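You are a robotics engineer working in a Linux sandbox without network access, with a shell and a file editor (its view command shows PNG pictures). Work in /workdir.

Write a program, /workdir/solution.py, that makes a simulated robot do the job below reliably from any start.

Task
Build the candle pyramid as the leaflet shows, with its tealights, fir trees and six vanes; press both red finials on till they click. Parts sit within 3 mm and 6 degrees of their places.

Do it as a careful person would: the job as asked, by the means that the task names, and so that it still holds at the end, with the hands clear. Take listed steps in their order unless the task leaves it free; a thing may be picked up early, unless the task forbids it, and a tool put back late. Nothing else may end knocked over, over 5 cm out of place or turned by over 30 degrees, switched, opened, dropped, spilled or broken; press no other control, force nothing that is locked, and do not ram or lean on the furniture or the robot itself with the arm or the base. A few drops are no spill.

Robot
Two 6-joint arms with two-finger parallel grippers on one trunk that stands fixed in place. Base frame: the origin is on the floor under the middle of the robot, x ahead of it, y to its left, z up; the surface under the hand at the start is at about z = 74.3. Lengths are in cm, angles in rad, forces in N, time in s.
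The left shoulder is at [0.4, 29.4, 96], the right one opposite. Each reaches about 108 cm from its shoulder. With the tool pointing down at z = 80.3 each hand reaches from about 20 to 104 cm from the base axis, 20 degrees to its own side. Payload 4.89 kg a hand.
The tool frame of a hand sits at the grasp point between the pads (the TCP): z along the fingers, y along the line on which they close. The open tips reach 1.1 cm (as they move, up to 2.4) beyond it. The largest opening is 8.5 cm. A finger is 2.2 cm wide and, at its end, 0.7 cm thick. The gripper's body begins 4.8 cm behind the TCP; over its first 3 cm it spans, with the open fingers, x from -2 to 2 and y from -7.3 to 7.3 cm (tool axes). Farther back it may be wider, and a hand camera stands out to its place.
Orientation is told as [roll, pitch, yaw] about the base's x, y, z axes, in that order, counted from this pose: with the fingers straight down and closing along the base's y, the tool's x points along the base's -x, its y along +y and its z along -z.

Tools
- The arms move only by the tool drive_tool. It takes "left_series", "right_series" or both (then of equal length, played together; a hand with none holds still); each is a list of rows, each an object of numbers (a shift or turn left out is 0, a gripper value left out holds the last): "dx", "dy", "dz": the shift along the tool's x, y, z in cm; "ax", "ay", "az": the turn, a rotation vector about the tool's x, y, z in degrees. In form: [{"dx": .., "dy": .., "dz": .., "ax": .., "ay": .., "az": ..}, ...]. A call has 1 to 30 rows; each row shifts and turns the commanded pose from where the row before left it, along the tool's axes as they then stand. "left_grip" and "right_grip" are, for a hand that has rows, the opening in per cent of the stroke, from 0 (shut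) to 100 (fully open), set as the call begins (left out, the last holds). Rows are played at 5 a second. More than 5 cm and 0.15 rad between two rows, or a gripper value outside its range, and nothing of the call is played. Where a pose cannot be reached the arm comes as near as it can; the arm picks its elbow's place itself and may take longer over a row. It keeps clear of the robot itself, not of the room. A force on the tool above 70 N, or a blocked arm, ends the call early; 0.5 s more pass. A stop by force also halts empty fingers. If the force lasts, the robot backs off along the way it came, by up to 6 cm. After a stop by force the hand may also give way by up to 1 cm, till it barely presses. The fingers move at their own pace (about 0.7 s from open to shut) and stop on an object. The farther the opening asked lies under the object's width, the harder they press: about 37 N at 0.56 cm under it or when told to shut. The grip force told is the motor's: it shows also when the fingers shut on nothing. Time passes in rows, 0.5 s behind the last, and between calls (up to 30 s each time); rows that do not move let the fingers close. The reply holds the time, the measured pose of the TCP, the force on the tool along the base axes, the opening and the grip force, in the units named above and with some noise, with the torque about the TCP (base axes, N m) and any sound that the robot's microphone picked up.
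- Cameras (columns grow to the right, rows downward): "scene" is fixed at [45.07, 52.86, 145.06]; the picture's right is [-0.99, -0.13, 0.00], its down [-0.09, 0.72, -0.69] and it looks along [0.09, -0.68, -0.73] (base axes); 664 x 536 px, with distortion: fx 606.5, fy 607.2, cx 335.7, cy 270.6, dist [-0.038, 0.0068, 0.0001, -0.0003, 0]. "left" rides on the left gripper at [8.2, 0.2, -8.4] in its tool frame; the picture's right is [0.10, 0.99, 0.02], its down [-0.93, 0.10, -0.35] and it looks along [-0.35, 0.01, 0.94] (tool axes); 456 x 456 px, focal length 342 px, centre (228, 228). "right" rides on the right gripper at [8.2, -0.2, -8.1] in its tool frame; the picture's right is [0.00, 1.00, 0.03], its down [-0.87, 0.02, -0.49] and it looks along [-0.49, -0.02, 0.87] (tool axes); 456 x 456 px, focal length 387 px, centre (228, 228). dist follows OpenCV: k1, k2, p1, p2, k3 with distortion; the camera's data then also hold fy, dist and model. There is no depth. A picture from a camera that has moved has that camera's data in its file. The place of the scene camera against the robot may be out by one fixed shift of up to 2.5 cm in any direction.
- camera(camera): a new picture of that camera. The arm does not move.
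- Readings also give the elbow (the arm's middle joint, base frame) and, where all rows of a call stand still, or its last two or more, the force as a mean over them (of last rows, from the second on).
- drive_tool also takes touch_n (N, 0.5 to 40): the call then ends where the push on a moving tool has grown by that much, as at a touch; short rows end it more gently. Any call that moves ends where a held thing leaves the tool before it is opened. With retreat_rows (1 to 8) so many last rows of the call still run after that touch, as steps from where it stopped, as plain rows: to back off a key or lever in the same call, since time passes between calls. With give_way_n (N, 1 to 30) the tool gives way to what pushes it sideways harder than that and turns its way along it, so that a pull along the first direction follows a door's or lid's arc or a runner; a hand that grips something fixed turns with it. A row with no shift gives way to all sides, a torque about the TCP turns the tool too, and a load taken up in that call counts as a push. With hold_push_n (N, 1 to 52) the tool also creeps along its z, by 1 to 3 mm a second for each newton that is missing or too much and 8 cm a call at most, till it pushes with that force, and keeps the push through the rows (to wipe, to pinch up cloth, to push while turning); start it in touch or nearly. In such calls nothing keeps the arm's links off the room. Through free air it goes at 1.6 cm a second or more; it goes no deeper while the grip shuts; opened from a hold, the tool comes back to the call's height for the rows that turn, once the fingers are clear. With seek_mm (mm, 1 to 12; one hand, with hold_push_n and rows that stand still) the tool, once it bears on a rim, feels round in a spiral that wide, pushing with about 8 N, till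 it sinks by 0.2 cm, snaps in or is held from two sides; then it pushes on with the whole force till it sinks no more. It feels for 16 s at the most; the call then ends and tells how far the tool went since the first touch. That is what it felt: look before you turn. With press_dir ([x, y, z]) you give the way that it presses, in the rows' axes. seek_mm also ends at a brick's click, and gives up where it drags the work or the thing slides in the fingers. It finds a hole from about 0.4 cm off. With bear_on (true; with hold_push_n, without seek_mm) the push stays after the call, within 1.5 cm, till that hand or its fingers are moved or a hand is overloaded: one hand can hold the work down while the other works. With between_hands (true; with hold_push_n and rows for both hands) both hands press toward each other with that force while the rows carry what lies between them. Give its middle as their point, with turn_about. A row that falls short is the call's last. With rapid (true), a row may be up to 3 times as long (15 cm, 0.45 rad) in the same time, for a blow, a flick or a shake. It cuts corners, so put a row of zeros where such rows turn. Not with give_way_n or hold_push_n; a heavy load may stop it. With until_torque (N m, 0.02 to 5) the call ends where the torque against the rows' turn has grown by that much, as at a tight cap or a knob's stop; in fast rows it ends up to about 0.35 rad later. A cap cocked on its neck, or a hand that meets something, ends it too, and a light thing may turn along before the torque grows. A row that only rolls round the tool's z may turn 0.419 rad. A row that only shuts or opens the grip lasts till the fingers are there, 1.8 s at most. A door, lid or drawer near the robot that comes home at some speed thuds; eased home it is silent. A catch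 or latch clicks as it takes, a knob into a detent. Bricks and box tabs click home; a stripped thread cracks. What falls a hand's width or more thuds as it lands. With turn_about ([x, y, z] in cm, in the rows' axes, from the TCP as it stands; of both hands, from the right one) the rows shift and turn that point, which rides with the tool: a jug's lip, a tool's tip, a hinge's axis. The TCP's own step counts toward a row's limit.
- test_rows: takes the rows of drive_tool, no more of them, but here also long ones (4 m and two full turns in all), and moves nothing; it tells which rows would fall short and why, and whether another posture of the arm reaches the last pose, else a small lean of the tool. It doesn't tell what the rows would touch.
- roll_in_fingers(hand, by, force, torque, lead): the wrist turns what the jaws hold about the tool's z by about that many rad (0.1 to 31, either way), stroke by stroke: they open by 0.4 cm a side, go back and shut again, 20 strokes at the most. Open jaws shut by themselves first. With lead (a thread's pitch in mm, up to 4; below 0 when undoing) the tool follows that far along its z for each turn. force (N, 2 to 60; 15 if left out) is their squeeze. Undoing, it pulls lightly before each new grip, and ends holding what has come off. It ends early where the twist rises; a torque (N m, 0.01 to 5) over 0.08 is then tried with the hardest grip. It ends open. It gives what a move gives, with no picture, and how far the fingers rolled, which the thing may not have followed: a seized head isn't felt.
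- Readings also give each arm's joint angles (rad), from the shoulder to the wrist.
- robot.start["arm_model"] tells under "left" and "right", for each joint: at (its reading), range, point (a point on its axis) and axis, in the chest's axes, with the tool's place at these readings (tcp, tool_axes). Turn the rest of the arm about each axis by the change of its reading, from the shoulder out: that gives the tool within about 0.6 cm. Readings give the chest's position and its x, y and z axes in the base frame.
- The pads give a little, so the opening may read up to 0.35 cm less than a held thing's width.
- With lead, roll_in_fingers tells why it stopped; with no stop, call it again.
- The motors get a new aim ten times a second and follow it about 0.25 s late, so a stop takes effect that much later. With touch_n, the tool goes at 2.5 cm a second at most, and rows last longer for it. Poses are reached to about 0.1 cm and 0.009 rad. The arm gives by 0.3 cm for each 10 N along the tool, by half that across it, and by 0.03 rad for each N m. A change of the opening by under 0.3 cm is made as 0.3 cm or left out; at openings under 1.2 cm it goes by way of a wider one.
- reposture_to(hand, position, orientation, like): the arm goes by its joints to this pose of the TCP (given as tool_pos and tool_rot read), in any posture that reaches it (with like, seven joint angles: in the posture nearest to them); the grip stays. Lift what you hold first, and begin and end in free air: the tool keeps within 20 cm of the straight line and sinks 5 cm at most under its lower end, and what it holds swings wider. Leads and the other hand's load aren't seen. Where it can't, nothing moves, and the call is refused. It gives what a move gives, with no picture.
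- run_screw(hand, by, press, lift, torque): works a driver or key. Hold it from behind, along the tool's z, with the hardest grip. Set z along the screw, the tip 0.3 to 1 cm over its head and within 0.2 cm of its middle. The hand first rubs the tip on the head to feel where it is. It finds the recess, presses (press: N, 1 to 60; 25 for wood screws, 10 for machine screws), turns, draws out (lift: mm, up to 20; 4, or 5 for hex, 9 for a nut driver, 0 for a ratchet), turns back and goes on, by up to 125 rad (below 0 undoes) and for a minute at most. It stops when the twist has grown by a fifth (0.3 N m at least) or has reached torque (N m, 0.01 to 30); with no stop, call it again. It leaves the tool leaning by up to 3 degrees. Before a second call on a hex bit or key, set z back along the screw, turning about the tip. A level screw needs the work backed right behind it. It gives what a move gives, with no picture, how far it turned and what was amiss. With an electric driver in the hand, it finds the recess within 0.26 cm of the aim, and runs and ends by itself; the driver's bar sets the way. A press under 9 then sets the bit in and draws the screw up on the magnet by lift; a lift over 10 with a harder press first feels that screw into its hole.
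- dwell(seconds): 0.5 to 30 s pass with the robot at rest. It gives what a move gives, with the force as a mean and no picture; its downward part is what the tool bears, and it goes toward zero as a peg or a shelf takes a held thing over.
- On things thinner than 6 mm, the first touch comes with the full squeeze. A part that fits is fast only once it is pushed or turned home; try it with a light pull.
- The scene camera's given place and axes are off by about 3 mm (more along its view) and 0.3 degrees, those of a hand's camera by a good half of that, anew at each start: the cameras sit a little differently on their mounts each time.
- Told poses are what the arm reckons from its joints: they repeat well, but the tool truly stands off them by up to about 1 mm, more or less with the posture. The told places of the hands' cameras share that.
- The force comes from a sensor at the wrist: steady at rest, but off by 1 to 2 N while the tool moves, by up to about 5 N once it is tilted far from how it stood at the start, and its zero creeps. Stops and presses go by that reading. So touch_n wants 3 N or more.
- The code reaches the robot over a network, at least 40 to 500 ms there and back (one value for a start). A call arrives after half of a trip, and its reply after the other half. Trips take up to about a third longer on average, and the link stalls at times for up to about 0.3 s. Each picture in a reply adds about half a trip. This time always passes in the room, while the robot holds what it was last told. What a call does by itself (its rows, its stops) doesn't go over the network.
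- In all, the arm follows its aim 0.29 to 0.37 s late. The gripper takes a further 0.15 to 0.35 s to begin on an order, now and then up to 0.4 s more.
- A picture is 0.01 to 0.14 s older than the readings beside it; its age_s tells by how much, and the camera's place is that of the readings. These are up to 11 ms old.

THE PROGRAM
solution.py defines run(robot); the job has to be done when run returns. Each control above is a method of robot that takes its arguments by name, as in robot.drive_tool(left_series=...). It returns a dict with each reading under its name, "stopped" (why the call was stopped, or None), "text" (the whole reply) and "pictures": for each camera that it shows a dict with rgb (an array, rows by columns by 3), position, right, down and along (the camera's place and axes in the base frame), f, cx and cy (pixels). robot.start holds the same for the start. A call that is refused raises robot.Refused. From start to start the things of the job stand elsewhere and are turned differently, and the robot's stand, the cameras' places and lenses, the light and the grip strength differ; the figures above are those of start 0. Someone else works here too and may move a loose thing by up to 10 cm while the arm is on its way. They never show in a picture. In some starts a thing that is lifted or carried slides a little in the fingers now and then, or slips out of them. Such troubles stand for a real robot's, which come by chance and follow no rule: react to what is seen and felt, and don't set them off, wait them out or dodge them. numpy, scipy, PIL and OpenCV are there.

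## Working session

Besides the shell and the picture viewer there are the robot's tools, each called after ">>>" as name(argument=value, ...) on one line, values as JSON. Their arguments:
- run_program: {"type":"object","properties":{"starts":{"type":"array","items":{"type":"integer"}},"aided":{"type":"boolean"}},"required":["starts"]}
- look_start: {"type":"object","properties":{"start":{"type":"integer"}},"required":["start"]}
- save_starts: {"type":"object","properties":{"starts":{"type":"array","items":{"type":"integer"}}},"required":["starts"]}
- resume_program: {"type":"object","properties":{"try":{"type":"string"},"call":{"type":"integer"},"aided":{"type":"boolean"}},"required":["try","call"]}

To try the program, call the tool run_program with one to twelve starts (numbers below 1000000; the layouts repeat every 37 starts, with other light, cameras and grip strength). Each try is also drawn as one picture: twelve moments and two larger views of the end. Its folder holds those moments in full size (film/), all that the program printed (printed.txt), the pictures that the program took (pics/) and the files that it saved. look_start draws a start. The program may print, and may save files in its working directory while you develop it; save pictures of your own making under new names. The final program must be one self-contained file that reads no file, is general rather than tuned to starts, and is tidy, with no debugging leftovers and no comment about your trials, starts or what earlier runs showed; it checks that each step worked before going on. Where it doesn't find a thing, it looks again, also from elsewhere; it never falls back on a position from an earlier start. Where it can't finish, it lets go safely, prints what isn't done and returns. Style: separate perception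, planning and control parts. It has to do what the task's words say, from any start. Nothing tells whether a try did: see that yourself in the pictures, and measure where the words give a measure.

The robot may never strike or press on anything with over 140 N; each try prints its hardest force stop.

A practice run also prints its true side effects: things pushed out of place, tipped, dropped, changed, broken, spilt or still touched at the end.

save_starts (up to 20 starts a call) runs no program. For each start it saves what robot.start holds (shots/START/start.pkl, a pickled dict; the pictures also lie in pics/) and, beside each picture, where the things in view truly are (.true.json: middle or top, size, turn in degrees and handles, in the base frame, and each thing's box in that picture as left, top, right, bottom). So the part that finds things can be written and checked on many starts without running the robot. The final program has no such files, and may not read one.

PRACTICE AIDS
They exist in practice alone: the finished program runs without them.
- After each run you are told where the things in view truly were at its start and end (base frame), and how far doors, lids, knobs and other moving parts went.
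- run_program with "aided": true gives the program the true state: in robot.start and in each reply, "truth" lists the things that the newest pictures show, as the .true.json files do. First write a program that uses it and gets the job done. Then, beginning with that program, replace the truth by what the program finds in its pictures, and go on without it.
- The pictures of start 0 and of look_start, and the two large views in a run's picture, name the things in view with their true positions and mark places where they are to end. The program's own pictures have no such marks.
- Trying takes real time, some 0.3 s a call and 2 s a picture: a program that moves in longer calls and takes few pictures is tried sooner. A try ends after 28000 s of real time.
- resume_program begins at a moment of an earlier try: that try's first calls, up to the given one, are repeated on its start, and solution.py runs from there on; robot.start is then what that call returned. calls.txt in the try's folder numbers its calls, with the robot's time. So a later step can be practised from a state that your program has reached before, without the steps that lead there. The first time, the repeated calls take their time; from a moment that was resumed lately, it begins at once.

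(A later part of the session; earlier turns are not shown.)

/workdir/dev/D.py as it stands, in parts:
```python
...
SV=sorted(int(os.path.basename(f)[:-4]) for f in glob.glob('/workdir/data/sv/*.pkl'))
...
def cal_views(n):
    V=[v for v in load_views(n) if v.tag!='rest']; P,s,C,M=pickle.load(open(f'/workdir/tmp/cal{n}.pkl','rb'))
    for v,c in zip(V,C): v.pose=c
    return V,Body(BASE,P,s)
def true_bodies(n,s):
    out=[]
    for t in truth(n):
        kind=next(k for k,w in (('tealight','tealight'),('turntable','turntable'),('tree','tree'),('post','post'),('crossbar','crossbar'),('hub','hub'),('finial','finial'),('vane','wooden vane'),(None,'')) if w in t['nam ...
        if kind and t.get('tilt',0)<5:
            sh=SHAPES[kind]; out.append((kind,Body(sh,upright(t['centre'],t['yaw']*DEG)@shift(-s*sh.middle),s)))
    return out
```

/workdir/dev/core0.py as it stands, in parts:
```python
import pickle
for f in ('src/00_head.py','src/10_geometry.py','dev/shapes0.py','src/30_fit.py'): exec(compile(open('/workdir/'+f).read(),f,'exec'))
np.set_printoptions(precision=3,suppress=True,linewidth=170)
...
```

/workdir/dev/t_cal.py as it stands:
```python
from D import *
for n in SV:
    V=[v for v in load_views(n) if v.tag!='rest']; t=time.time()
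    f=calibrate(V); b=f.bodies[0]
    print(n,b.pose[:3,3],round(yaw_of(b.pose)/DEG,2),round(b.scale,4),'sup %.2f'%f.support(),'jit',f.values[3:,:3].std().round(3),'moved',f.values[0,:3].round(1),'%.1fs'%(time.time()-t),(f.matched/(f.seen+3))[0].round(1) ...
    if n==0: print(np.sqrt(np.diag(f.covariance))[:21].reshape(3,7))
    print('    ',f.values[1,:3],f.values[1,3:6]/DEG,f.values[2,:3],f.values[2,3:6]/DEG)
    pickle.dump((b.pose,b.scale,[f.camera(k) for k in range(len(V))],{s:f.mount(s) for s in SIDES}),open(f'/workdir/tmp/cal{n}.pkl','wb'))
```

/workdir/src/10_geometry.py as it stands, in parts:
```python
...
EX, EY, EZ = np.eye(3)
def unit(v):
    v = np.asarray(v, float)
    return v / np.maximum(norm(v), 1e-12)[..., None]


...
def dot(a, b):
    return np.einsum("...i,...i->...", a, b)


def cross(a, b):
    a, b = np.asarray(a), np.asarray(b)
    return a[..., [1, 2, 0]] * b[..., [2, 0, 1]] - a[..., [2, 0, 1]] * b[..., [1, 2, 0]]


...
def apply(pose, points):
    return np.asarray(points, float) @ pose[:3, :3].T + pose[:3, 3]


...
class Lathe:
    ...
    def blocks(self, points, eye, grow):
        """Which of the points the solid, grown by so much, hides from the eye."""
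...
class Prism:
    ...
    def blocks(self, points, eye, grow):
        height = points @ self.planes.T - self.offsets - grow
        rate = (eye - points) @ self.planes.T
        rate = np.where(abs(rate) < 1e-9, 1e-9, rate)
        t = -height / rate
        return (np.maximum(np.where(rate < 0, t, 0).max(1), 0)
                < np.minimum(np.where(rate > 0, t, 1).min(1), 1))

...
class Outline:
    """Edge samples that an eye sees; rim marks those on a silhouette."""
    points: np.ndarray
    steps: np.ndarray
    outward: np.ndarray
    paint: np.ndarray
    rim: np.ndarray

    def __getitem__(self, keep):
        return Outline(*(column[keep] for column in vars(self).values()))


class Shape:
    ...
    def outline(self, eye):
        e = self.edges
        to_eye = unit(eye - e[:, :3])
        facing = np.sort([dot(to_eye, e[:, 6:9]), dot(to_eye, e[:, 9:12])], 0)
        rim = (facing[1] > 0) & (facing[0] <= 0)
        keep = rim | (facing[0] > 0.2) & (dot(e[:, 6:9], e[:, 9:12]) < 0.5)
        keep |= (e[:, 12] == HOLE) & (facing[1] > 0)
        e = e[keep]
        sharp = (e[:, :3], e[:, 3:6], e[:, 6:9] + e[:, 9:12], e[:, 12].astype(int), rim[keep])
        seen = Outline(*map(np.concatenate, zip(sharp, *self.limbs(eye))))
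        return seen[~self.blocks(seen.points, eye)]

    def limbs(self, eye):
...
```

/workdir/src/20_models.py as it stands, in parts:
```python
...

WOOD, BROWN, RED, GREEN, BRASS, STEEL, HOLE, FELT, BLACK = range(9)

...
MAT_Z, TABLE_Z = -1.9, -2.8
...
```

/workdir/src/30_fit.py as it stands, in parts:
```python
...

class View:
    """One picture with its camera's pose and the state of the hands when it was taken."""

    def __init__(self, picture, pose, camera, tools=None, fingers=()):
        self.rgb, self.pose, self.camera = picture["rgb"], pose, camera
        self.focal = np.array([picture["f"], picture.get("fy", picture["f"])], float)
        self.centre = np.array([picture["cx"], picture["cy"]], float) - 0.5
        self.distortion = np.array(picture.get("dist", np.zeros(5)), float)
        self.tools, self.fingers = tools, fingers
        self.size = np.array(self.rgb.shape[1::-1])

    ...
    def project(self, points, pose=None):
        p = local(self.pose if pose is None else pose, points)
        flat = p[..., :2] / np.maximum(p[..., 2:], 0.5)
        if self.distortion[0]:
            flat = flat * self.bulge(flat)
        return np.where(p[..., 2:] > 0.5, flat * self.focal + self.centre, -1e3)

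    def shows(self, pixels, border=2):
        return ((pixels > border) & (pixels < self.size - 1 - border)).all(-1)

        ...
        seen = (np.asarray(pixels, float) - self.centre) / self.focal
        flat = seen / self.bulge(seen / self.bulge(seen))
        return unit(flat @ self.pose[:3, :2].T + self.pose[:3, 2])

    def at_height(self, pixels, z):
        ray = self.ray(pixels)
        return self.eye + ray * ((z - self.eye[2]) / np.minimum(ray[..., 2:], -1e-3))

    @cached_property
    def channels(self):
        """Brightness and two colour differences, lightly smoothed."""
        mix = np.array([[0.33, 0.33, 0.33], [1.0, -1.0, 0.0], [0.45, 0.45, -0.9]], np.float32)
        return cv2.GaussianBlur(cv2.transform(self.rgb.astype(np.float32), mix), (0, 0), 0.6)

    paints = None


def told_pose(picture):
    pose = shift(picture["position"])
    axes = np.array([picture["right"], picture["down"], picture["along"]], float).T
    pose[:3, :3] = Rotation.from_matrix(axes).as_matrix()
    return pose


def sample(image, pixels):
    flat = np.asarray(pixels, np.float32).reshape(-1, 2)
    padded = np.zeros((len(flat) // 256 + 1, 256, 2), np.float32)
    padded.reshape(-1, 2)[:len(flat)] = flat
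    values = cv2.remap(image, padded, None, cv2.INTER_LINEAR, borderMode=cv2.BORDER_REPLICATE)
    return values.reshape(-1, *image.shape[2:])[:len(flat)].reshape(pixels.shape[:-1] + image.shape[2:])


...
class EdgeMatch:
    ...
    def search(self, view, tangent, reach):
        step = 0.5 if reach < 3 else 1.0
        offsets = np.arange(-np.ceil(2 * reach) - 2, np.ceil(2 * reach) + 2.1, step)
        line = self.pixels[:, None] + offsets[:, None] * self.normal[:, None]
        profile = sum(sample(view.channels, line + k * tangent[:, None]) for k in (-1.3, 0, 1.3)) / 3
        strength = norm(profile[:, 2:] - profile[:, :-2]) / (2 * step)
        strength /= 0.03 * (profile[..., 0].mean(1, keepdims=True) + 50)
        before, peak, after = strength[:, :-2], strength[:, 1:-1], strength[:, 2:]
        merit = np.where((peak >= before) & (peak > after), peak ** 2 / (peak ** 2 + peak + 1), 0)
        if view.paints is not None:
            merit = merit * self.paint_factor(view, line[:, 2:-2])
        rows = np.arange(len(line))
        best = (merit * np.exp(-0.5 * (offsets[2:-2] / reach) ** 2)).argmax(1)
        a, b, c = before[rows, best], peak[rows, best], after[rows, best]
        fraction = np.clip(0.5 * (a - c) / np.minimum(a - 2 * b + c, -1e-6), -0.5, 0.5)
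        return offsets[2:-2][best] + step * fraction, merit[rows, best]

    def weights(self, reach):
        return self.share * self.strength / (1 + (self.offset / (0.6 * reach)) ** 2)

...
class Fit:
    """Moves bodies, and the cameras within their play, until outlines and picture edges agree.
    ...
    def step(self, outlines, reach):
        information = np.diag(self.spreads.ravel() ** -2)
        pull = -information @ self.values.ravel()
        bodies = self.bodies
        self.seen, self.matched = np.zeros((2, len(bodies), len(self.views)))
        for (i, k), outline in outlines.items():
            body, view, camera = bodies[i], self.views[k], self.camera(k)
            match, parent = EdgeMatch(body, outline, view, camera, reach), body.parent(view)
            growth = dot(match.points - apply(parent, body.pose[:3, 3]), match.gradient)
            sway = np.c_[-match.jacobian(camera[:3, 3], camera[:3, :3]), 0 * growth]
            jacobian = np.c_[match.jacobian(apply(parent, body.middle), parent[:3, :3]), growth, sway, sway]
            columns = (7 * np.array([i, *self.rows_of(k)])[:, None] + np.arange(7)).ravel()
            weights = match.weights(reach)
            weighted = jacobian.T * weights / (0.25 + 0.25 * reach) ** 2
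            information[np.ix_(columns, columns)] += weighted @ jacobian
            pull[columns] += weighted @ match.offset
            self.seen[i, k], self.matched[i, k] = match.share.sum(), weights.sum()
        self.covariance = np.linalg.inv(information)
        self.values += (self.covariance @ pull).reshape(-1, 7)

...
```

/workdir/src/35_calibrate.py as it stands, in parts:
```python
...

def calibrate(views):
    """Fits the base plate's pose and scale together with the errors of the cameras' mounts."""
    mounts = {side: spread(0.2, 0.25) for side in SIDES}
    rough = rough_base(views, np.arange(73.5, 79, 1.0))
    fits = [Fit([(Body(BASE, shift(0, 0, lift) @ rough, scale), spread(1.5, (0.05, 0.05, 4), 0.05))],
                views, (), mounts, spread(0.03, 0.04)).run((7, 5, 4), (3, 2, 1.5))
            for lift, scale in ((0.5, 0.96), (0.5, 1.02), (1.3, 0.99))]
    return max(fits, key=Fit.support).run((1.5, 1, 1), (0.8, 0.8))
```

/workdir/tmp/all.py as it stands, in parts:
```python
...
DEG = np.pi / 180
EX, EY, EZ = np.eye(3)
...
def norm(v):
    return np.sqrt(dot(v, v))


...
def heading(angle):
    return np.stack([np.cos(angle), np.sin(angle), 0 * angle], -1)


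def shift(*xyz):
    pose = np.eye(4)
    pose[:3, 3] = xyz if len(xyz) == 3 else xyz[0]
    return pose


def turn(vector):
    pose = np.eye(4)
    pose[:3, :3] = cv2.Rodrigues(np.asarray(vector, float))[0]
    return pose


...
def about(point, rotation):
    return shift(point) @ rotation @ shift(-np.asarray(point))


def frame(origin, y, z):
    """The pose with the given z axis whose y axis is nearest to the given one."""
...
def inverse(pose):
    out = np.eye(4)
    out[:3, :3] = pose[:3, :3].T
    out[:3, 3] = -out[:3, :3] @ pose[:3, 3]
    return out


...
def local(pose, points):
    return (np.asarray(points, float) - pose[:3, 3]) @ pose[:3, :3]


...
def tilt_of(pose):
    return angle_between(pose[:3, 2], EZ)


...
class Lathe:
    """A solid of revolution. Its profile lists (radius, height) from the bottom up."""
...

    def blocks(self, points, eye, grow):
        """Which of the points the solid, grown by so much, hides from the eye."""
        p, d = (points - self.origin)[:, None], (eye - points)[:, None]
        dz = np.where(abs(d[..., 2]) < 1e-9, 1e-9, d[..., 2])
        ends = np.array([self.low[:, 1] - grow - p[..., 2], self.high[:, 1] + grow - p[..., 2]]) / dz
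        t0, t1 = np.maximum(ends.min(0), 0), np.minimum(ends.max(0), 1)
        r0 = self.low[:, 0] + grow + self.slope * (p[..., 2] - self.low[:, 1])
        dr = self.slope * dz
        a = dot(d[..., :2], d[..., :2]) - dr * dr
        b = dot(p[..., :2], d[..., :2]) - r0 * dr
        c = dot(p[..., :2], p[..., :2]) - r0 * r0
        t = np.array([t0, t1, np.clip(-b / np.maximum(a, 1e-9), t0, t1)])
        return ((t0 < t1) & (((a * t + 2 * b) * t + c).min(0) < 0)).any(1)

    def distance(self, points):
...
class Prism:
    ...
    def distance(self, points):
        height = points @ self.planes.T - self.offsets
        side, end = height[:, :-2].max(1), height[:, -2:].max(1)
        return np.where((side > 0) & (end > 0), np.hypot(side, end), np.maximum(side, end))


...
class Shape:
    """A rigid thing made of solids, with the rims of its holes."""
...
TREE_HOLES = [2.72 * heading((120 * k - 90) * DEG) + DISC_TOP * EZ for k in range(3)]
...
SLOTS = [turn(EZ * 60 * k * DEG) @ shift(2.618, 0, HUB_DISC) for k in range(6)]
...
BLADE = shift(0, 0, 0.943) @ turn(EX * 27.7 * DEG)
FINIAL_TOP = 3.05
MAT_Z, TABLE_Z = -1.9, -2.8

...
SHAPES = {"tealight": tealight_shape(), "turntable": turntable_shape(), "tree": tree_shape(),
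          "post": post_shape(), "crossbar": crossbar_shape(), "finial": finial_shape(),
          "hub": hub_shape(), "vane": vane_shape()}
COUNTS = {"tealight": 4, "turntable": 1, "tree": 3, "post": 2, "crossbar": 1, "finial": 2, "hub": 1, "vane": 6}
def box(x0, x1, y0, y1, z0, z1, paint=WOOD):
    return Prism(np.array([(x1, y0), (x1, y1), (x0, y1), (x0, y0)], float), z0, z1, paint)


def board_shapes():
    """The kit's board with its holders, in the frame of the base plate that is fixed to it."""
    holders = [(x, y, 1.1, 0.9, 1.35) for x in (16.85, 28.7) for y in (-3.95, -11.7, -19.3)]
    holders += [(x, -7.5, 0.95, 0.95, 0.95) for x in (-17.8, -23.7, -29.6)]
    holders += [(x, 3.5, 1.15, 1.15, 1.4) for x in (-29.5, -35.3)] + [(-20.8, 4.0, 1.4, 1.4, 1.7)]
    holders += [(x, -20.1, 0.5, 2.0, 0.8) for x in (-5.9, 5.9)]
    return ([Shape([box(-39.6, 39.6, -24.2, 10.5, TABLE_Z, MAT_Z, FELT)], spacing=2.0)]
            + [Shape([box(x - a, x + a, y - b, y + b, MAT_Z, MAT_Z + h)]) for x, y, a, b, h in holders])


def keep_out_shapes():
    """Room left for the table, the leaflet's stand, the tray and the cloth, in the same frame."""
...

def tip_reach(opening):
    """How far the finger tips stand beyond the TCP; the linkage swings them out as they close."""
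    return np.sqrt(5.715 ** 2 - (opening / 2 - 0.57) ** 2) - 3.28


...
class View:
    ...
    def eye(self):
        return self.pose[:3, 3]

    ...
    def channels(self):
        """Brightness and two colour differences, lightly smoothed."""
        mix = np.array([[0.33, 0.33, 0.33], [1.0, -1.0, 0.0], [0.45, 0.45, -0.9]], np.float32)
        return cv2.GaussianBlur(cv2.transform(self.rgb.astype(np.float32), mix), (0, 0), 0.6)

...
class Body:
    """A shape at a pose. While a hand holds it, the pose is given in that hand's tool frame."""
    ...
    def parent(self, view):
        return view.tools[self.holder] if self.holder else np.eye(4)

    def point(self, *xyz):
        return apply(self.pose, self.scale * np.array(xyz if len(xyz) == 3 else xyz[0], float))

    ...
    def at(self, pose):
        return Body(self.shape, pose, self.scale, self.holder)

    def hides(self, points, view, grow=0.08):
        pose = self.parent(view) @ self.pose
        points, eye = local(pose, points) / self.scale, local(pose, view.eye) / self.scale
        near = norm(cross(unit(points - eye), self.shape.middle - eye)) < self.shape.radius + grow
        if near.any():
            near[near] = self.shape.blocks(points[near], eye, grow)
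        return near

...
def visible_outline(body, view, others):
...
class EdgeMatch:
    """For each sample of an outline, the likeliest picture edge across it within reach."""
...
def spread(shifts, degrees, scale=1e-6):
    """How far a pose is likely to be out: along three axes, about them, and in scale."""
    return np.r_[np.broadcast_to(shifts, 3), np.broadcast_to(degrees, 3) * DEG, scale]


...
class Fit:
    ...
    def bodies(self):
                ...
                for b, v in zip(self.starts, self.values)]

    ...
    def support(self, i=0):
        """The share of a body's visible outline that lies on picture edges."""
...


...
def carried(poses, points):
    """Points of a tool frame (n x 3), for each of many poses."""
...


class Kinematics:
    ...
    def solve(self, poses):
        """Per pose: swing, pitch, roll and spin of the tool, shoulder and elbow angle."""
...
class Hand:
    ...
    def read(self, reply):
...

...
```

View /workdir/v/a.png

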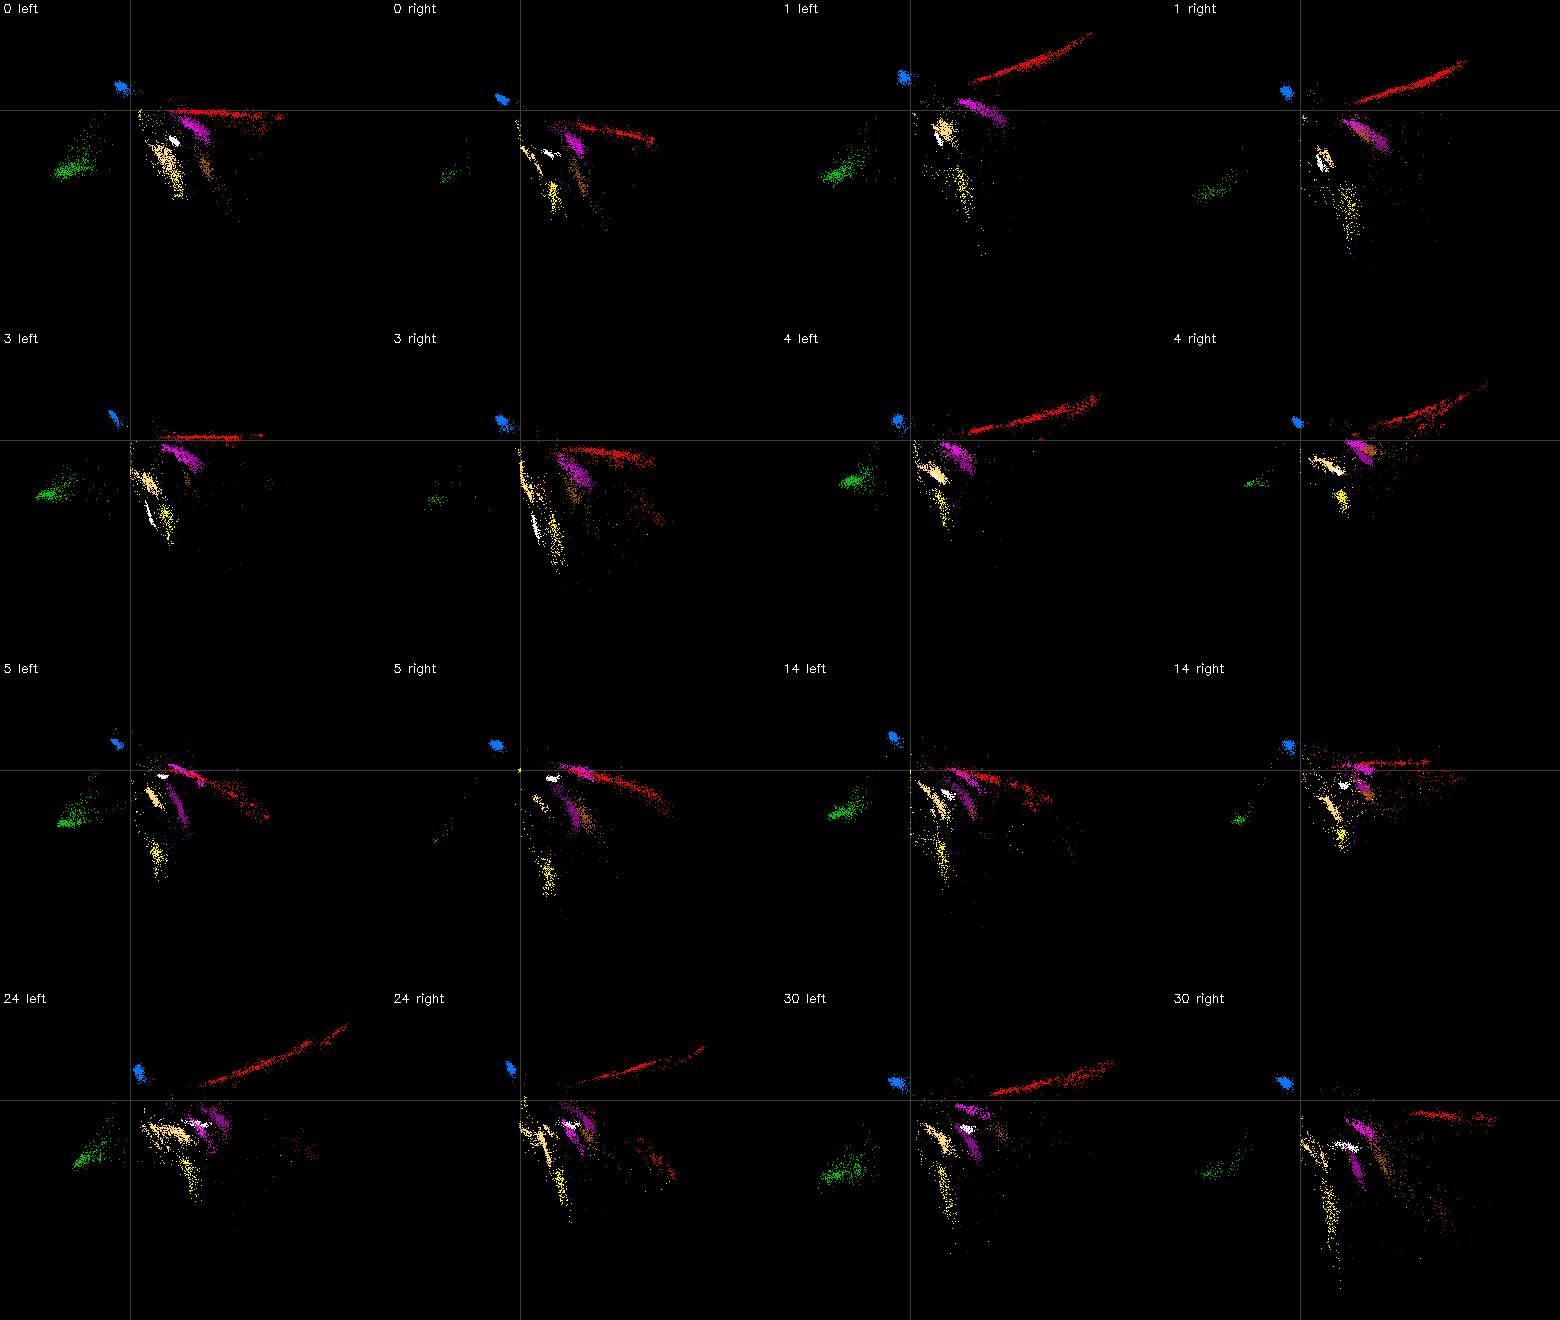

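```bash
cd /workdir && python - <<'E'
import re
def sub(f,a,b):
    s=open(f).read(); assert s.count(a)==1,(f,a,s.count(a)); open(f,'w').write(s.replace(a,b))
sub('src/10_geometry.py','"""Edge samples that an eye sees; rim marks those on a silhouette."""','"""Edge samples that an eye sees. rank: 0 crease, 1 rim before the thing itself, 2 silhouette."""')
sub('src/10_geometry.py','    rim: np.ndarray','    rank: np.ndarray')
sub('src/10_geometry.py','''        return seen[~self.blocks(seen.points, eye)]
''','''        seen = seen[~self.blocks(seen.points, eye)]
        aside = unit(cross(seen.steps, seen.points - eye))
        past = seen.points + 0.06 * aside * np.sign(dot(aside, seen.outward))[:, None]
        seen.rank = seen.rank * (2 - self.blocks(past + 30 * unit(past - eye), eye))
        return seen
''')
sub('src/20_models.py','WOOD, BROWN, RED, GREEN, BRASS, STEEL, HOLE, FELT, BLACK = range(9)','WOOD, BROWN, RED, GREEN, FELT, TABLE, BRASS, STEEL, HOLE, BLACK = range(10)')
sub('src/30_fit.py','''    paints = None
''','''    @cached_property
    def chroma(self):
        logs = np.log(cv2.GaussianBlur(self.rgb.astype(np.float32), (0, 0), 0.6) + 12)
        return logs[..., ::2] - logs[..., 1:2]

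    def paint(self, paint):
        """For each pixel, from 0 to 1, how well it matches a paint."""
        if paint not in self.paints:
            felt, table = self.palette
            tint = self.chroma - felt
            match = 0
            for centre, radii, height in {**TINTS, TABLE: [(table - felt, (0.11, 0.14), 1)]}[paint]:
                away = (tint - np.float32(centre)) / np.float32(radii)
                match = np.maximum(match, height / (1 + dot(away, away) ** 3))
            self.paints[paint] = match
        return self.paints[paint]
''')
sub('src/30_fit.py','''

class View:''','''
# Where the paints lie in (log red/green, log blue/green), counted from the board's blue.
# Each entry is an ellipse: centre, radii, weight. Glare turns red into a pale pink.
TINTS = {WOOD: [((0.3, -0.53), (0.25, 0.33), 1)],
         BROWN: [((0.6, -0.45), (0.28, 0.42), 1)],
         RED: [((1.5, -0.25), (0.75, 0.9), 1), ((0.7, -0.15), (0.36, 0.22), 0.5)],
         GREEN: [((-0.4, -0.55), (0.42, 0.45), 1)],
         FELT: [((0, 0), (0.11, 0.11), 1)]}


class View:''')
sub('src/30_fit.py','''        self.tools, self.fingers = tools, fingers
''','''        self.tools, self.fingers, self.palette, self.paints = tools, fingers, None, {}
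''')
sub('src/30_fit.py','''        if view.paints is not None:
            merit = merit * self.paint_factor(view, line[:, 2:-2])
''','''        merit *= self.paint_factor(view, line[:, 2:-2])
''')
sub('src/30_fit.py','''    def weights(self, reach):
        return self.share * self.strength /''','''    def paint_factor(self, view, line):
        """Favours edges that have the body's paint on their inner side only."""
        factor = np.ones(line.shape[:2])
        for paint in TINTS:
            rows = (self.outline.paint == paint) & (self.outline.rank > 0)
            if rows.any():
                inner, outer = (sample(view.paint(paint), line[rows] + k * self.normal[rows, None]) for k in (-2, 2))
                factor[rows] = (0.3 + 0.7 * np.sqrt(inner)) * (1 - 0.3 * outer * (self.outline.rank[rows, None] - 1))
        return factor

    def weights(self, reach):
        return self.share * self.strength /''')
sub('src/30_fit.py','''            weights = match.weights(reach)
''','''            weights = match.weights(reach) * np.where((reach > 2.6) & (outline.rank < 2), 0.2, 1)
''')
sub('src/35_calibrate.py','''def calibrate(views):''','''def palettes(views, base):
    """For each camera, the chroma of the board and of the table."""
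    run = np.linspace(-1, 1, 60)[:, None] * EX
    patches = (np.vstack([34 * run + [0, y, MAT_Z] for y in (7, -10, -15)]), 28 * run + [0, 14, TABLE_Z])

    def median(camera, patch):
        seen = [(view, view.project(apply(base, patch))) for view in views if view.camera == camera]
        return np.median(np.vstack([sample(view.chroma, pixels[view.shows(pixels)]) for view, pixels in seen]), 0)

    return {camera: [median(camera, patch) for patch in patches] for camera in {view.camera for view in views}}


def calibrate(views):''')
sub('src/35_calibrate.py','''    fits = [Fit(''','''    palette = palettes(views, rough)
    for view in views:
        view.palette = palette[view.camera]
    fits = [Fit(''')
sub('src/35_calibrate.py','((0.5, 0.96), (0.5, 1.02), (1.3, 0.99))','((0, 0.97), (0, 1.03), (0.8, 1.0))')
sub('dev/D.py','''    return V,Body''','''    pal=palettes(V,P)
    for v in V: v.palette=pal[v.camera]
    return V,Body''')
E
cat > dev/ed.py <<'E'
def sub(f,a,b):
    import glob
    if '/' not in f: f=glob.glob(f'/workdir/src/{f}*')[0]
    s=open(f).read(); assert s.count(a)==1,(f,a,s.count(a)); open(f,'w').write(s.replace(a,b))
def redef(f,start,new):
    """replace the def/class that begins with `start` (incl. indentation) by new text"""
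    import glob,re
    if '/' not in f: f=glob.glob(f'/workdir/src/{f}*')[0]
    L=open(f).read().split('\n'); idx=[i for i,l in enumerate(L) if l.startswith(start)]; assert len(idx)==1,(start,idx)
    i=idx[0]; ind=len(start)-len(start.lstrip()); j=i+1
    while j<len(L) and (not L[j].strip() or len(L[j])-len(L[j].lstrip())>ind): j+=1
    while not L[j-1].strip(): j-=1
    open(f,'w').write('\n'.join(L[:i]+(new.strip('\n').split('\n') if new else [])+L[j:]))
E
cd dev; sed -i "/if n==0/d; s/^    print('    '/    if 0: print('    '/" t_cal.py; OMP_NUM_THREADS=1 python t_cal.py
```

```text
0 [ 58.048 -17.54   77.185] -99.36 1.016 sup 0.51 jit 0.016 moved [ 0.5 -0.  -0.3] 1.6s [0.4 0.5 0.5 0.5 0.4 0.6 0.6 0.6 0.6 0.5 0.5 0.5]
1 [67.591 -5.102 76.306] -93.18 0.974 sup 0.61 jit 0.014 moved [ 0.1 -0.1  0. ] 1.6s [0.6 0.6 0.6 0.6 0.5 0.6 0.6 0.5 0.6 0.7 0.6 0.6]
2 [ 59.395 -11.769  76.552] -93.01 0.9986 sup 0.57 jit 0.019 moved [ 0.9 -0.3 -0.7] 1.5s [0.5 0.5 0.6 0.5 0.5 0.6 0.7 0.6 0.6 0.6 0.5 0.6]
3 [71.933 -2.843 77.569] -78.5 0.9749 sup 0.57 jit 0.02 moved [-0.1  0.2  0.1] 1.6s [0.5 0.6 0.6 0.5 0.5 0.6 0.6 0.7 0.6 0.6 0.5 0.6]
4 [72.483  0.202 77.318] -78.95 0.9751 sup 0.59 jit 0.018 moved [0.5 0.2 0. ] 1.6s [0.6 0.7 0.7 0.6 0.5 0.7 0.5 0.5 0.6 0.6 0.4 0.6]
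5 [51.745  0.008 77.081] -84.7 1.0154 sup 0.52 jit 0.018 moved [ 0.2  0.  -0.4] 1.6s [0.4 0.5 0.6 0.5 0.4 0.6 0.5 0.5 0.5 0.6 0.4 0.6]
8 [58.386  0.544 76.344] -78.05 1.0122 sup 0.57 jit 0.015 moved [ 0.4  0.  -1. ] 1.6s [0.6 0.7 0.7 0.6 0.5 0.7 0.5 0.5 0.5 0.6 0.4 0.6]
12 [50.468 -1.361 76.519] -89.57 0.9855 sup 0.61 jit 0.01 moved [ 0.5  0.1 -0.8] 1.6s [0.6 0.7 0.7 0.6 0.5 0.7 0.6 0.5 0.7 0.7 0.5 0.6]
14 [ 51.381 -13.484  76.796] -96.32 1.0087 sup 0.55 jit 0.011 moved [ 0.9  0.  -0.5] 1.6s [0.6 0.7 0.7 0.6 0.5 0.6 0.4 0.5 0.5 0.5 0.4 0.6]
17 [84.32  -2.557 76.832] -84.07 0.9639 sup 0.58 jit 0.017 moved [ 0.3 -0.1 -0.5] 1.5s [0.5 0.6 0.6 0.6 0.5 0.6 0.6 0.6 0.6 0.7 0.5 0.6]
24 [56.516 15.46  75.929] -75.95 0.9848 sup 0.59 jit 0.017 moved [ 0.  -0.  -0.4] 1.5s [0.6 0.7 0.7 0.6 0.5 0.7 0.6 0.6 0.6 0.6 0.4 0.6]
25 [60.862  1.298 76.91 ] -79.14 1.0359 sup 0.60 jit 0.015 moved [ 0.9  0.3 -1.4] 1.6s [0.6 0.6 0.7 0.6 0.5 0.7 0.6 0.5 0.6 0.7 0.5 0.6]
30 [ 57.449 -21.402  77.723] -100.0 1.0209 sup 0.61 jit 0.023 moved [ 0.9 -0.4 -0.6] 1.5s [0.6 0.7 0.7 0.6 0.5 0.6 0.7 0.6 0.6 0.6 0.5 0.7]
```

```bash
cd /workdir/dev && cat >> D.py <<'E'
def paramfit(make,p0,sig,obs,reaches=(3,2,1.5,1,1,.8)):
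    """make(p)->Shape ; obs=[(view,pose,scale,others)] ; numeric fit of shape parameters"""
    p=np.array(p0,float); sig=np.array(sig,float)
    for reach in reaches:
        sh=make(p); shs=[make(p+1e-4*e) for e in np.eye(len(p))]; H=np.diag(sig**-2.); g=-H@(p-p0); a=b=0
        for v,pose,s,others in obs:
            body=Body(sh,pose,s); o=visible_outline(body,v,others)
            if len(o.points)<4: continue
            m=EdgeMatch(body,o,v,v.pose,reach); J=[]
            for s2 in shs:
                q=s2.outline(local(pose,v.eye)/s).points; d=q[((o.points[:,None]-q)**2).sum(-1).argmin(1)]-o.points; d[norm(d)>2e-3]=0
                J.append(dot(s*d@pose[:3,:3].T,m.gradient)/1e-4)
            J=np.array(J).T; w=m.weights(reach); H+=(J.T*w*4)@J; g+=(J.T*w*4)@m.offset; a+=w.sum(); b+=m.share.sum()
        p+=np.linalg.solve(H,g)
    return p,a/(b+1)
E
cat > t_hold.py <<'E'
from D import *
H=[(x, y, 1.1, 0.9, 1.35) for x in (16.85, 28.7) for y in (-3.95, -11.7, -19.3)]+[(x, -7.5, 0.95, 0.95, 0.95) for x in (-17.8, -23.7, -29.6)]+[(x, 3.5, 1.15, 1.15, 1.4) for x in (-29.5, -35.3)] + [(-20.8, 4.0, 1.4, 1.4, 1.7)]+[(x, -20.1, 0.5, 2.0, 0.8) for x in (-5.9, 5.9)]
H+=[(0,-6.85,39.5,17.25,0)]
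R={}
for n in SV:
    V,b=cal_views(n); oth=[x for _,x in true_bodies(n,b.scale)]; r=[]
    for h in H:
        mk=lambda p:Shape([box(p[0]-p[2],p[0]+p[2],p[1]-p[3],p[1]+p[3],-1.9 if h[4] else -2.8,-1.9+p[4],WOOD if h[4] else FELT)],spacing=.3 if h[4] else 1.5)
        p,s=paramfit(mk,h,[.5,.5,.2,.2,.2] if h[4] else [1]*5,[(v,b.pose,b.scale,oth) for v in V]); r.append([*p,s])
    R[n]=(b.scale,np.array(r)); print(n,round(b.scale,3),R[n][1][[4,8,14]].round(2).ravel())
A=np.array([r for _,r in R.values()])
for k in range(len(H)):
    a=A[:,k]; a=a[a[:,5]>=np.median(a[:,5])]; print(np.median(a,0).round(2),a.std(0).round(2))
E
OMP_NUM_THREADS=1 python t_hold.py
```

```text
0 1.016 [ 28.96 -11.42   1.17   0.82   1.36   0.45 -29.41  -7.19   1.09   1.07   0.89   0.52   0.03  -6.74  39.39  17.21  -0.02   0.6 ]
1 0.974 [ 28.96 -11.26   1.16   0.95   1.35   0.68 -29.45  -7.23   1.06   1.06   0.9    0.67  -0.01  -6.75  39.45  17.25  -0.03   0.7 ]
2 0.999 [ 28.96 -11.58   1.15   0.62   1.34   0.5  -29.45  -7.2    1.08   1.07   0.88   0.54   0.    -6.75  39.44  17.24  -0.02   0.64]
3 0.975 [ 28.92 -11.28   1.13   0.95   1.4    0.65 -29.42  -7.25   1.05   1.05   1.01   0.52  -0.    -6.75  39.42  17.21   0.03   0.65]
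4 0.975 [ 28.98 -11.28   1.18   0.96   1.35   0.51 -29.45  -7.22   1.05   1.04   0.94   0.64  -0.03  -6.75  39.45  17.25  -0.02   0.69]
5 1.015 [ 28.94 -11.62   1.18   0.61   1.32   0.45 -29.42  -7.21   1.07   1.07   0.94   0.52  -0.02  -6.73  39.37  17.19   0.02   0.6 ]
8 1.012 [ 28.99 -11.24   1.18   0.96   1.29   0.64 -29.46  -7.2    1.06   1.04   0.89   0.65  -0.02  -6.75  39.44  17.24  -0.03   0.62]
12 0.985 [ 28.94 -11.29   1.15   0.95   1.41   0.72 -29.44  -7.22   1.06   1.06   0.89   0.64   0.    -6.75  39.44  17.24  -0.01   0.69]
14 1.009 [ 28.96 -11.61   1.19   0.66   1.32   0.43 -29.43  -7.21   1.05   1.05   0.89   0.66  -0.02  -6.74  39.42  17.22  -0.02   0.64]
17 0.964 [ 28.93 -11.27   1.17   0.95   1.4    0.64 -29.41  -7.22   1.06   1.06   0.98   0.5   -0.01  -6.75  39.38  17.2    0.05   0.68]
24 0.985 [ 28.91 -11.27   1.13   0.95   1.36   0.62 -29.45  -7.22   1.06   1.04   0.93   0.57  -0.01  -6.75  39.42  17.22   0.01   0.66]
25 1.036 [ 28.95 -11.59   1.16   0.73   1.41   0.24 -29.41  -7.21   1.07   1.04   0.94   0.56   0.    -6.75  39.4   17.21   0.03   0.64]
30 1.021 [ 28.95 -11.27   1.16   0.95   1.4    0.74 -29.43  -7.21   1.06   1.03   0.92   0.59  -0.01  -6.75  39.43  17.24   0.01   0.68]
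[16.89 -3.76  1.14  0.95  1.35  0.5 ] [0.01 0.   0.01 0.   0.03 0.07]
[ 16.89 -11.36   1.14   0.88   1.34   0.51] [0.01 0.09 0.01 0.09 0.02 0.04]
[ 16.89 -19.14   1.15   0.63   1.41   0.5 ] [0.01 0.15 0.   0.15 0.03 0.05]
[28.95 -3.73  1.16  0.96  1.37  0.67] [0.01 0.01 0.01 0.   0.02 0.05]
[ 28.94 -11.27   1.16   0.95   1.4    0.65] [0.02 0.01 0.02 0.01 0.04 0.04]
[ 28.93 -18.86   1.15   0.92   1.39   0.53] [0.01 0.14 0.02 0.14 0.03 0.03]
[-17.87  -7.24   1.05   1.05   0.93   0.6 ] [0.01 0.02 0.   0.01 0.03 0.01]
[-23.64  -7.23   1.06   1.06   0.91   0.58] [0.01 0.01 0.01 0.01 0.03 0.04]
[-29.45  -7.22   1.06   1.04   0.9    0.64] [0.01 0.01 0.   0.01 0.02 0.04]
[-29.44   3.87   1.34   1.35   1.37   0.65] [0.01 0.02 0.01 0.01 0.03 0.02]
[-35.24   3.89   1.33   1.35   1.36   0.66] [0.01 0.02 0.02 0.01 0.02 0.02]
[-20.8   4.    1.4   1.4   1.7   0. ] [0.02 0.06 0.07 0.07 0.18 0.29]
[ -5.8  -20.09   0.47   1.99   0.74   0.62] [0.01 0.06 0.01 0.03 0.03 0.04]
[  5.78 -20.04   0.47   1.98   0.73   0.66] [0.01 0.05 0.01 0.03 0.02 0.02]
[-0.01 -6.75 39.43 17.24  0.01  0.68] [0.01 0.   0.02 0.02 0.03 0.02]
```

```bash
cd /workdir/dev && python - <<'E'
from ed import *
redef('20','def board_shapes','''
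def board_shapes():
    """The kit's board with its holders, in the frame of the base plate that is fixed to it."""
    holders = [(x, y, 1.16, 0.96, 1.37) for x in (16.89, 28.95) for y in (-3.75, -11.27, -18.8)]
    holders += [(x, -7.23, 1.06, 1.06, 0.91) for x in (-17.87, -23.65, -29.44)]
    holders += [(x, 3.88, 1.35, 1.35, 1.37) for x in (-29.44, -35.24)] + [(-20.75, 3.88, 1.5, 1.5, 1.55)]
    holders += [(x, -20.07, 0.48, 2.0, 0.74) for x in (-5.79, 5.79)]
    return ([Shape([box(*MAT, TABLE_Z, MAT_Z, FELT)], spacing=2.0)]
            + [Shape([box(x - a, x + a, y - b, y + b, MAT_Z, MAT_Z + h)]) for x, y, a, b, h in holders])
''')
sub('20','MAT_Z, TABLE_Z = -1.9, -2.8','MAT, MAT_Z, TABLE_Z = (-39.45, 39.45, -24.0, 10.5), -1.9, -2.8')
sub('20','def tip_reach','BOARD, KEEP_OUT = board_shapes(), keep_out_shapes()\n\n\ndef tip_reach')
sub('10','''    def blocks(self, points, eye, grow):
        """Which''','''    def hulls(self):
        """Convex clouds of points that together make up the solid."""
        ring = heading(np.arange(16) * np.pi / 8)
        return [self.origin + np.vstack([r * ring + z * EZ for r, z in pair]) for pair in zip(self.low, self.high)]

    def blocks(self, points, eye, grow):
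        """Which''')
sub('10','''    def blocks(self, points, eye, grow):
        height''','''    def hulls(self):
        return [np.vstack([self.bottom, self.top])]

    def blocks(self, points, eye, grow):
        height''')
sub('10','''    @cached_property
    def bounds(self):''','''    @cached_property
    def hulls(self):
        return [hull for solid in self.solids for hull in solid.hulls()]

    @cached_property
    def bounds(self):''')
E
cat > ../src/40_find.py <<'E'


def covered(view, bodies):
    """The pixels that the bodies take up."""
    mask = np.zeros(view.rgb.shape[:2], np.uint8)
    for body in bodies:
        for hull in body.shape.hulls:
            points = local(view.pose, apply(body.parent(view), body.point(hull)))
            if points[:, 2].max() > 2.5:
                pixels = points[:, :2] / np.maximum(points[:, 2:], 0.5) * view.focal + view.centre
                cv2.fillConvexPoly(mask, cv2.convexHull(np.round(8 * pixels).astype(np.int32)), 1, shift=3)
    return mask


class Evidence:
    """Paint that no known thing explains: per view, and averaged on level grids over the board."""

    STEP = 0.4

    def __init__(self, views, base, known, area):
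        self.views, self.base, self.cache = views, base, {}
        self.corner = np.array([area[0], area[2], 0.0])
        self.cells = int((area[1] - area[0]) / self.STEP), int((area[3] - area[2]) / self.STEP)
        holders = [Body(shape, base.pose, base.scale) for shape in BOARD[1:]]
        grown = lambda view, bodies: cv2.dilate(covered(view, bodies), np.ones((3, 3))).astype(np.float32)
        self.open = [1 - grown(view, [*known, *view.fingers]) for view in views]
        self.alike = [{WOOD: grown(view, holders), BROWN: grown(view, [base])} for view in views]
        self.off_board = [1 - covered(view, [Body(BOARD[0], base.pose, base.scale)]) for view in views]

    def gain(self, k, paint):
        """How much each pixel of a view speaks for the paint, and how much it counts."""
        if (k, paint) not in self.cache:
            view = self.views[k]
            alike = np.maximum(self.alike[k].get(paint, 0), self.off_board[k] * view.paint(TABLE))
            weight = self.open[k] * (1 - 0.8 * alike * view.paint(paint))
            self.cache[k, paint] = np.dstack([view.paint(paint) * (1 - alike) * weight, weight]).astype(np.float32)
        return self.cache[k, paint]

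    def level(self, paint, layer):
        if ("level", paint, layer) not in self.cache:
            total = 0
            for k, view in enumerate(self.views):
                plane = inverse(view.pose) @ self.base.pose @ shift(self.corner + layer * self.STEP * EZ)
                lens = np.array([[view.focal[0], 0, view.centre[0]], [0, view.focal[1], view.centre[1]], EZ])
                warp = lens @ (plane[:3, [0, 1, 3]] * [self.STEP, self.STEP, 1])
                total = total + cv2.warpPerspective(self.gain(k, paint), warp, self.cells,
                                                    flags=cv2.INTER_LINEAR | cv2.WARP_INVERSE_MAP)
            self.cache["level", paint, layer] = np.pad(total[..., 0] / (total[..., 1] + 0.4), 40)
        return self.cache["level", paint, layer]

    def sweep(self, probes, rotations, count):
        """The best places for a set of probes (x, y, z, paint, weight) in any of the rotations."""
        width, height = self.cells
        best, choice, poses = np.zeros((height, width), np.float32), np.zeros((height, width), int), []
        for rotation, floor in itertools.product(rotations, (TABLE_Z, -2.35, MAT_Z, -1.2, -0.55, 0.1)):
            points, paints, weights, lowest = probes(rotation)
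            poses.append(shift(0, 0, self.base.scale * (floor - lowest)) @ rotation)
            cells = np.round(self.base.scale * (points + (floor - lowest) * EZ) / self.STEP).astype(int)
            score = np.zeros_like(best)
            for (x, y, layer), paint, weight in zip(cells + [40, 40, 0], paints, weights):
                cv2.scaleAdd(self.level(paint, layer)[y:y + height, x:x + width], weight, score, score)
            choice[score > best] = len(poses) - 1
            best = np.maximum(best, score)
        peaks = np.argwhere((best == ndimage.maximum_filter(best, 7)) & (best > 0.1))
        peaks = peaks[np.argsort(-best[tuple(peaks.T)])[:count]]
        return [self.base.pose @ shift(self.corner + self.STEP * np.array([x, y, 0])) @ poses[choice[y, x]]
                for y, x in peaks]


def probes_of(shape):
    """Probes about a shape's middle: inside it they look for its paint, beside it for none."""
    skin = shape.skin[shape.skin[:, 6] < FELT]

    def probes(rotation):
        points, normals = apply(rotation, skin[:, :3] - shape.middle), apply(rotation, skin[:, 3:6])
        core = np.flatnonzero(normals[:, 2] > -0.3)
        beside = points + 0.8 * unit((normals + 0.05 * points) * [1, 1, 0])
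        halo = np.flatnonzero(shape.distance(local(rotation, beside) + shape.middle) > 0.5)
        core, halo = (rows[np.unique((np.arange(n) * 0.618 % 1 * len(rows)).astype(int))]
                      for rows, n in ((core, 40), (halo, 30)))
        return (np.vstack([points[core] - 0.25 * normals[core], beside[halo]]),
                skin[np.r_[core, halo], 6].astype(int),
                np.r_[np.full(len(core), 1 / len(core)), np.full(len(halo), -0.8 / len(halo))],
                apply(rotation, shape.skin[:, :3] - shape.middle)[:, 2].min())

    return probes


def tipped(degrees, step):
    return [turn(EZ * yaw * DEG) @ turn(EY * degrees * DEG) for yaw in range(0, 360, step)]


# The ways in which each kind of part can rest, the usual ones first.
RESTS = {"crossbar": [tipped(0, 4)[:45]], "hub": [[np.eye(4)], tipped(140, 30)],
         "turntable": [[np.eye(4)], tipped(21, 30) + tipped(102, 12)], "post": [[np.eye(4)], tipped(90, 6)[:30]],
         "tealight": [[np.eye(4)]], "tree": [[np.eye(4)] + tipped(95, 20)],
         "finial": [[np.eye(4)] + tipped(90, 20)], "vane": [[np.eye(4)]]}
RED_LUMP = Shape([Lathe([(0, 0), (0.7, 0), (0.7, 1.2), (0, 1.2)], RED)])
VANE_FLIP = about(BLADE[:3, 3], turn(EX * np.pi))


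def blade_guesses(evidence, block, count=4):
    """Likely poses of a vane whose red block is at the given place, from the blade's outline."""
    x, side = np.tile(np.linspace(1.5, 6, 7), 2), np.repeat([1, -1], 7)
    rim = np.vstack([np.c_[x, side * (0.58 + 0.242 * x), 0 * x], [(6.85, 1.3, 0), (7.3, 0, 0), (6.85, -1.3, 0)]])
    out = unit(np.vstack([np.c_[0 * x - 0.24, side, 0 * x], [(1, 0.6, 0), EX, (1, -0.6, 0)]]))
    angles = np.array(list(itertools.product(range(0, 360, 4), range(-30, 25, 6), range(-90, 90, 15))))
    axes = evidence.base.pose[:3, :3] @ Rotation.from_euler("ZYX", angles, degrees=True).as_matrix()
    points = block + evidence.base.scale * np.vstack([rim - 0.4 * out, rim + 0.4 * out]) @ axes.transpose(0, 2, 1)
    score = np.zeros(len(axes))
    for k, view in enumerate(evidence.views):
        if view.shows(view.project(block)):
            pixels = view.project(points)
            colour, gain = sample(view.channels, pixels), sample(evidence.gain(k, WOOD), pixels)
            contrast = norm(colour[:, :len(rim)] - colour[:, len(rim):])
            wooden = sample(view.paint(WOOD) * evidence.open[k], pixels[:, :len(rim)])
            score += (view.shows(pixels[:, :len(rim)]) * (wooden * contrast / (contrast + 15)
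                      + 0.5 * (gain[:, :len(rim), 0] - gain[:, len(rim):, 0]))).sum(1)
    guesses = []
    for _ in range(count):
        best = axes[score.argmax()]
        guesses.append(frame(block, best[:, 1], best[:, 2]) @ inverse(BLADE))
        score[(axes[:, :, 0] @ best[:, 0] > 0.975) & (abs(axes[:, :, 2] @ best[:, 2]) > 0.9)] = -np.inf
    return guesses


def spun_onto_holes(body, holes, views):
    """The body turned about its axis so that its holes lie on the darkest spots."""
    poses = np.array([body.pose @ turn(EZ * angle) for angle in np.arange(-180, 180, 1.5)[:, None] * DEG])
    points = carried(poses, body.scale * np.array(holes))
    light = 0
    for view in views:
        pixels = view.project(apply(body.parent(view), points))
        if view.shows(pixels).all():
            light = light + sample(cv2.GaussianBlur(view.channels[..., 0], (0, 0), 1), pixels).sum(1)
    return body.at(poses[np.argmin(light + 1e-3 * abs(np.arange(len(poses)) - len(poses) // 2))])


def variants(kind, body):
    """The poses that look much like this one."""
    if kind == "vane":
        return [body, body.at(body.pose @ VANE_FLIP)]
    if kind == "tealight":
        leans = [turn(0.25 * heading(k * np.pi / 2)) for k in range(4)]
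        return [body] + [body.at(about(body.point(0, 0, 1.5), lean) @ body.pose) for lean in leans]
    if kind in ("finial", "tree", "post") and tilt_of(body.pose) > 1:
        return [body, body.at(about(body.middle, turn(EZ * np.pi)) @ body.pose)]
    return [body]


def paint_share(body, views, others):
    """How much of the body's visible surface shows its paint."""
    skin = body.shape.skin[body.shape.skin[:, 6] < FELT]
    skin = skin[::len(skin) // 250 + 1]
    total, weight = 0, 0.5
    for view in views:
        pose = body.parent(view) @ body.pose
        points = apply(pose, body.scale * skin[:, :3])
        facing, pixels = dot(unit(view.eye - points), skin[:, 3:6] @ pose[:3, :3].T), view.project(points)
        seen = (facing > 0.3) & view.shows(pixels)
        seen[seen] = ~body.hides(points[seen], view, -0.02)
        for other in [*others, *view.fingers]:
            seen[seen] = ~other.hides(points[seen], view)
        for paint in np.unique(skin[seen, 6]).astype(int):
            rows = seen & (skin[:, 6] == paint)
            total += facing[rows] @ np.minimum(1.6 * sample(view.paint(paint), pixels[rows]), 1)
            weight += facing[rows].sum()
    return total / weight


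def best_fit(kind, guesses, views, others, play=spread(0.6, 15)):
    """The guess that fits the views best, and how well it does, from 0 to about 0.7."""
    views = sorted((view for view in views if view.shows(view.project(guesses[0].middle), -20)),
                   key=lambda view: norm(view.eye - guesses[0].middle))[:5]
    if not views:
        return guesses[0], 0.0
    others = [other for other in others if any(other.near_line(view.eye, guesses[0], view) for view in views)]
    rating = lambda fit: fit.support() * paint_share(fit.bodies[0], views, others)
    body = max((Fit([(guess, play)], views, others).run((4, 3), (2, 1.5, 1.2)) for guess in guesses), key=rating).bodies[0]
    if kind in HOLES:
        body = spun_onto_holes(body, HOLES[kind], views)
    fit = Fit([(body, play)], views, others).run((1.5, 1), (1, 1))
    return fit.bodies[0], rating(fit)


HOLES = {"turntable": TREE_HOLES, "hub": [apply(pose, x * EX) for pose in SLOTS for x in (-0.25, 0.25)]}
WHOLE_TABLE = (-56, 56, -31, 21)


def find_parts(kind, count, views, base, known, area=WHOLE_TABLE):
    """Up to count parts of one kind, apart from the known things."""
    shape, found = SHAPES[kind], []
    evidence = Evidence(views, base, known, area)
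    fixed = [base] + [Body(each, base.pose, base.scale) for each in BOARD[1:]]
    swept = RED_LUMP if kind == "vane" else shape
    for rotations in RESTS[kind]:
        rated = []
        for pose in evidence.sweep(probes_of(swept), rotations, count + 3):
            poses = (blade_guesses(evidence, pose[:3, 3]) if kind == "vane"
                     else [pose @ shift(-base.scale * shape.middle)])
            guesses = [each for p in poses for each in variants(kind, Body(shape, p, base.scale))]
            rated.append(best_fit(kind, guesses, views, known + fixed))
        print(kind, np.round([r for _, r in rated], 2))
        for body, rating in sorted(rated, key=lambda pair: -pair[1]):
            points = body.point(shape.skin[:, :3])
            if (rating > 0.25 and len(found) < count
                    and all((other.distance(points) < 0.1).mean() < 0.15 for other in known + found)):
                found.append(body)
        if len(found) == count:
            break
    return found
E
python - <<'E'
from ed import *
sub('30','''    def hides(self''','''    def near_line(self, eye, body, view):
        """Whether it may stand between the eye and some of the other body."""
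        here, there = (apply(each.parent(view), each.middle) - eye for each in (self, body))
        return norm(cross(unit(there), here)) < self.shape.radius + body.shape.radius + 1

    def hides(self''')
E
cat > t_find.py <<'E'
from D import *
for n in map(int,sys.argv[1:]):
    V,b=cal_views(n); known=[]; res=[]; T=[]
    for kind in RESTS:
        t=time.time(); f=find_parts(kind,COUNTS[kind],V,b,known); known+=f; res+=[(kind,x.pose) for x in f]; T.append(round(time.time()-t,1))
    print(n,len(known),T); pickle.dump(res,open(f'/workdir/tmp/found{n}.pkl','wb'))
E
OMP_NUM_THREADS=1 python t_find.py 0 1
```

```text
crossbar [0.57 0.27 0.05 0.03]
hub [0.6  0.04 0.09 0.02]
turntable [0.53 0.07 0.03 0.05]
post [0.18 0.2  0.06 0.05 0.08]
post [0.09 0.08 0.04 0.02 0.01]
tealight [0.41 0.33 0.33 0.27 0.12 0.06 0.06]
tree [0.36 0.33 0.34 0.02 0.05 0.02]
finial [0.51 0.45 0.25 0.15 0.15]
vane [0.59 0.54 0.63 0.53 0.33 0.56 0.27 0.12 0.13]
0 18 [0.7, 0.5, 0.7, 1.4, 1.2, 1.1, 0.5, 4.6]
crossbar [0.7  0.17 0.06 0.04]
hub [0.7  0.17 0.12 0.09]
turntable [0.68 0.14 0.13 0.06]
post [0.14 0.23 0.13 0.13 0.08]
post [0.2  0.19 0.19 0.16 0.07]
tealight [0.51 0.46 0.47 0.41 0.1  0.1  0.23]
tree [0.51 0.46 0.43 0.03 0.03 0.03]
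finial [0.52 0.61 0.27 0.25 0.23]
vane [0.63 0.48 0.63 0.58 0.56 0.22 0.09 0.04 0.19]
1 17 [0.6, 0.4, 0.6, 1.1, 1.3, 1.0, 0.5, 4.1]
```

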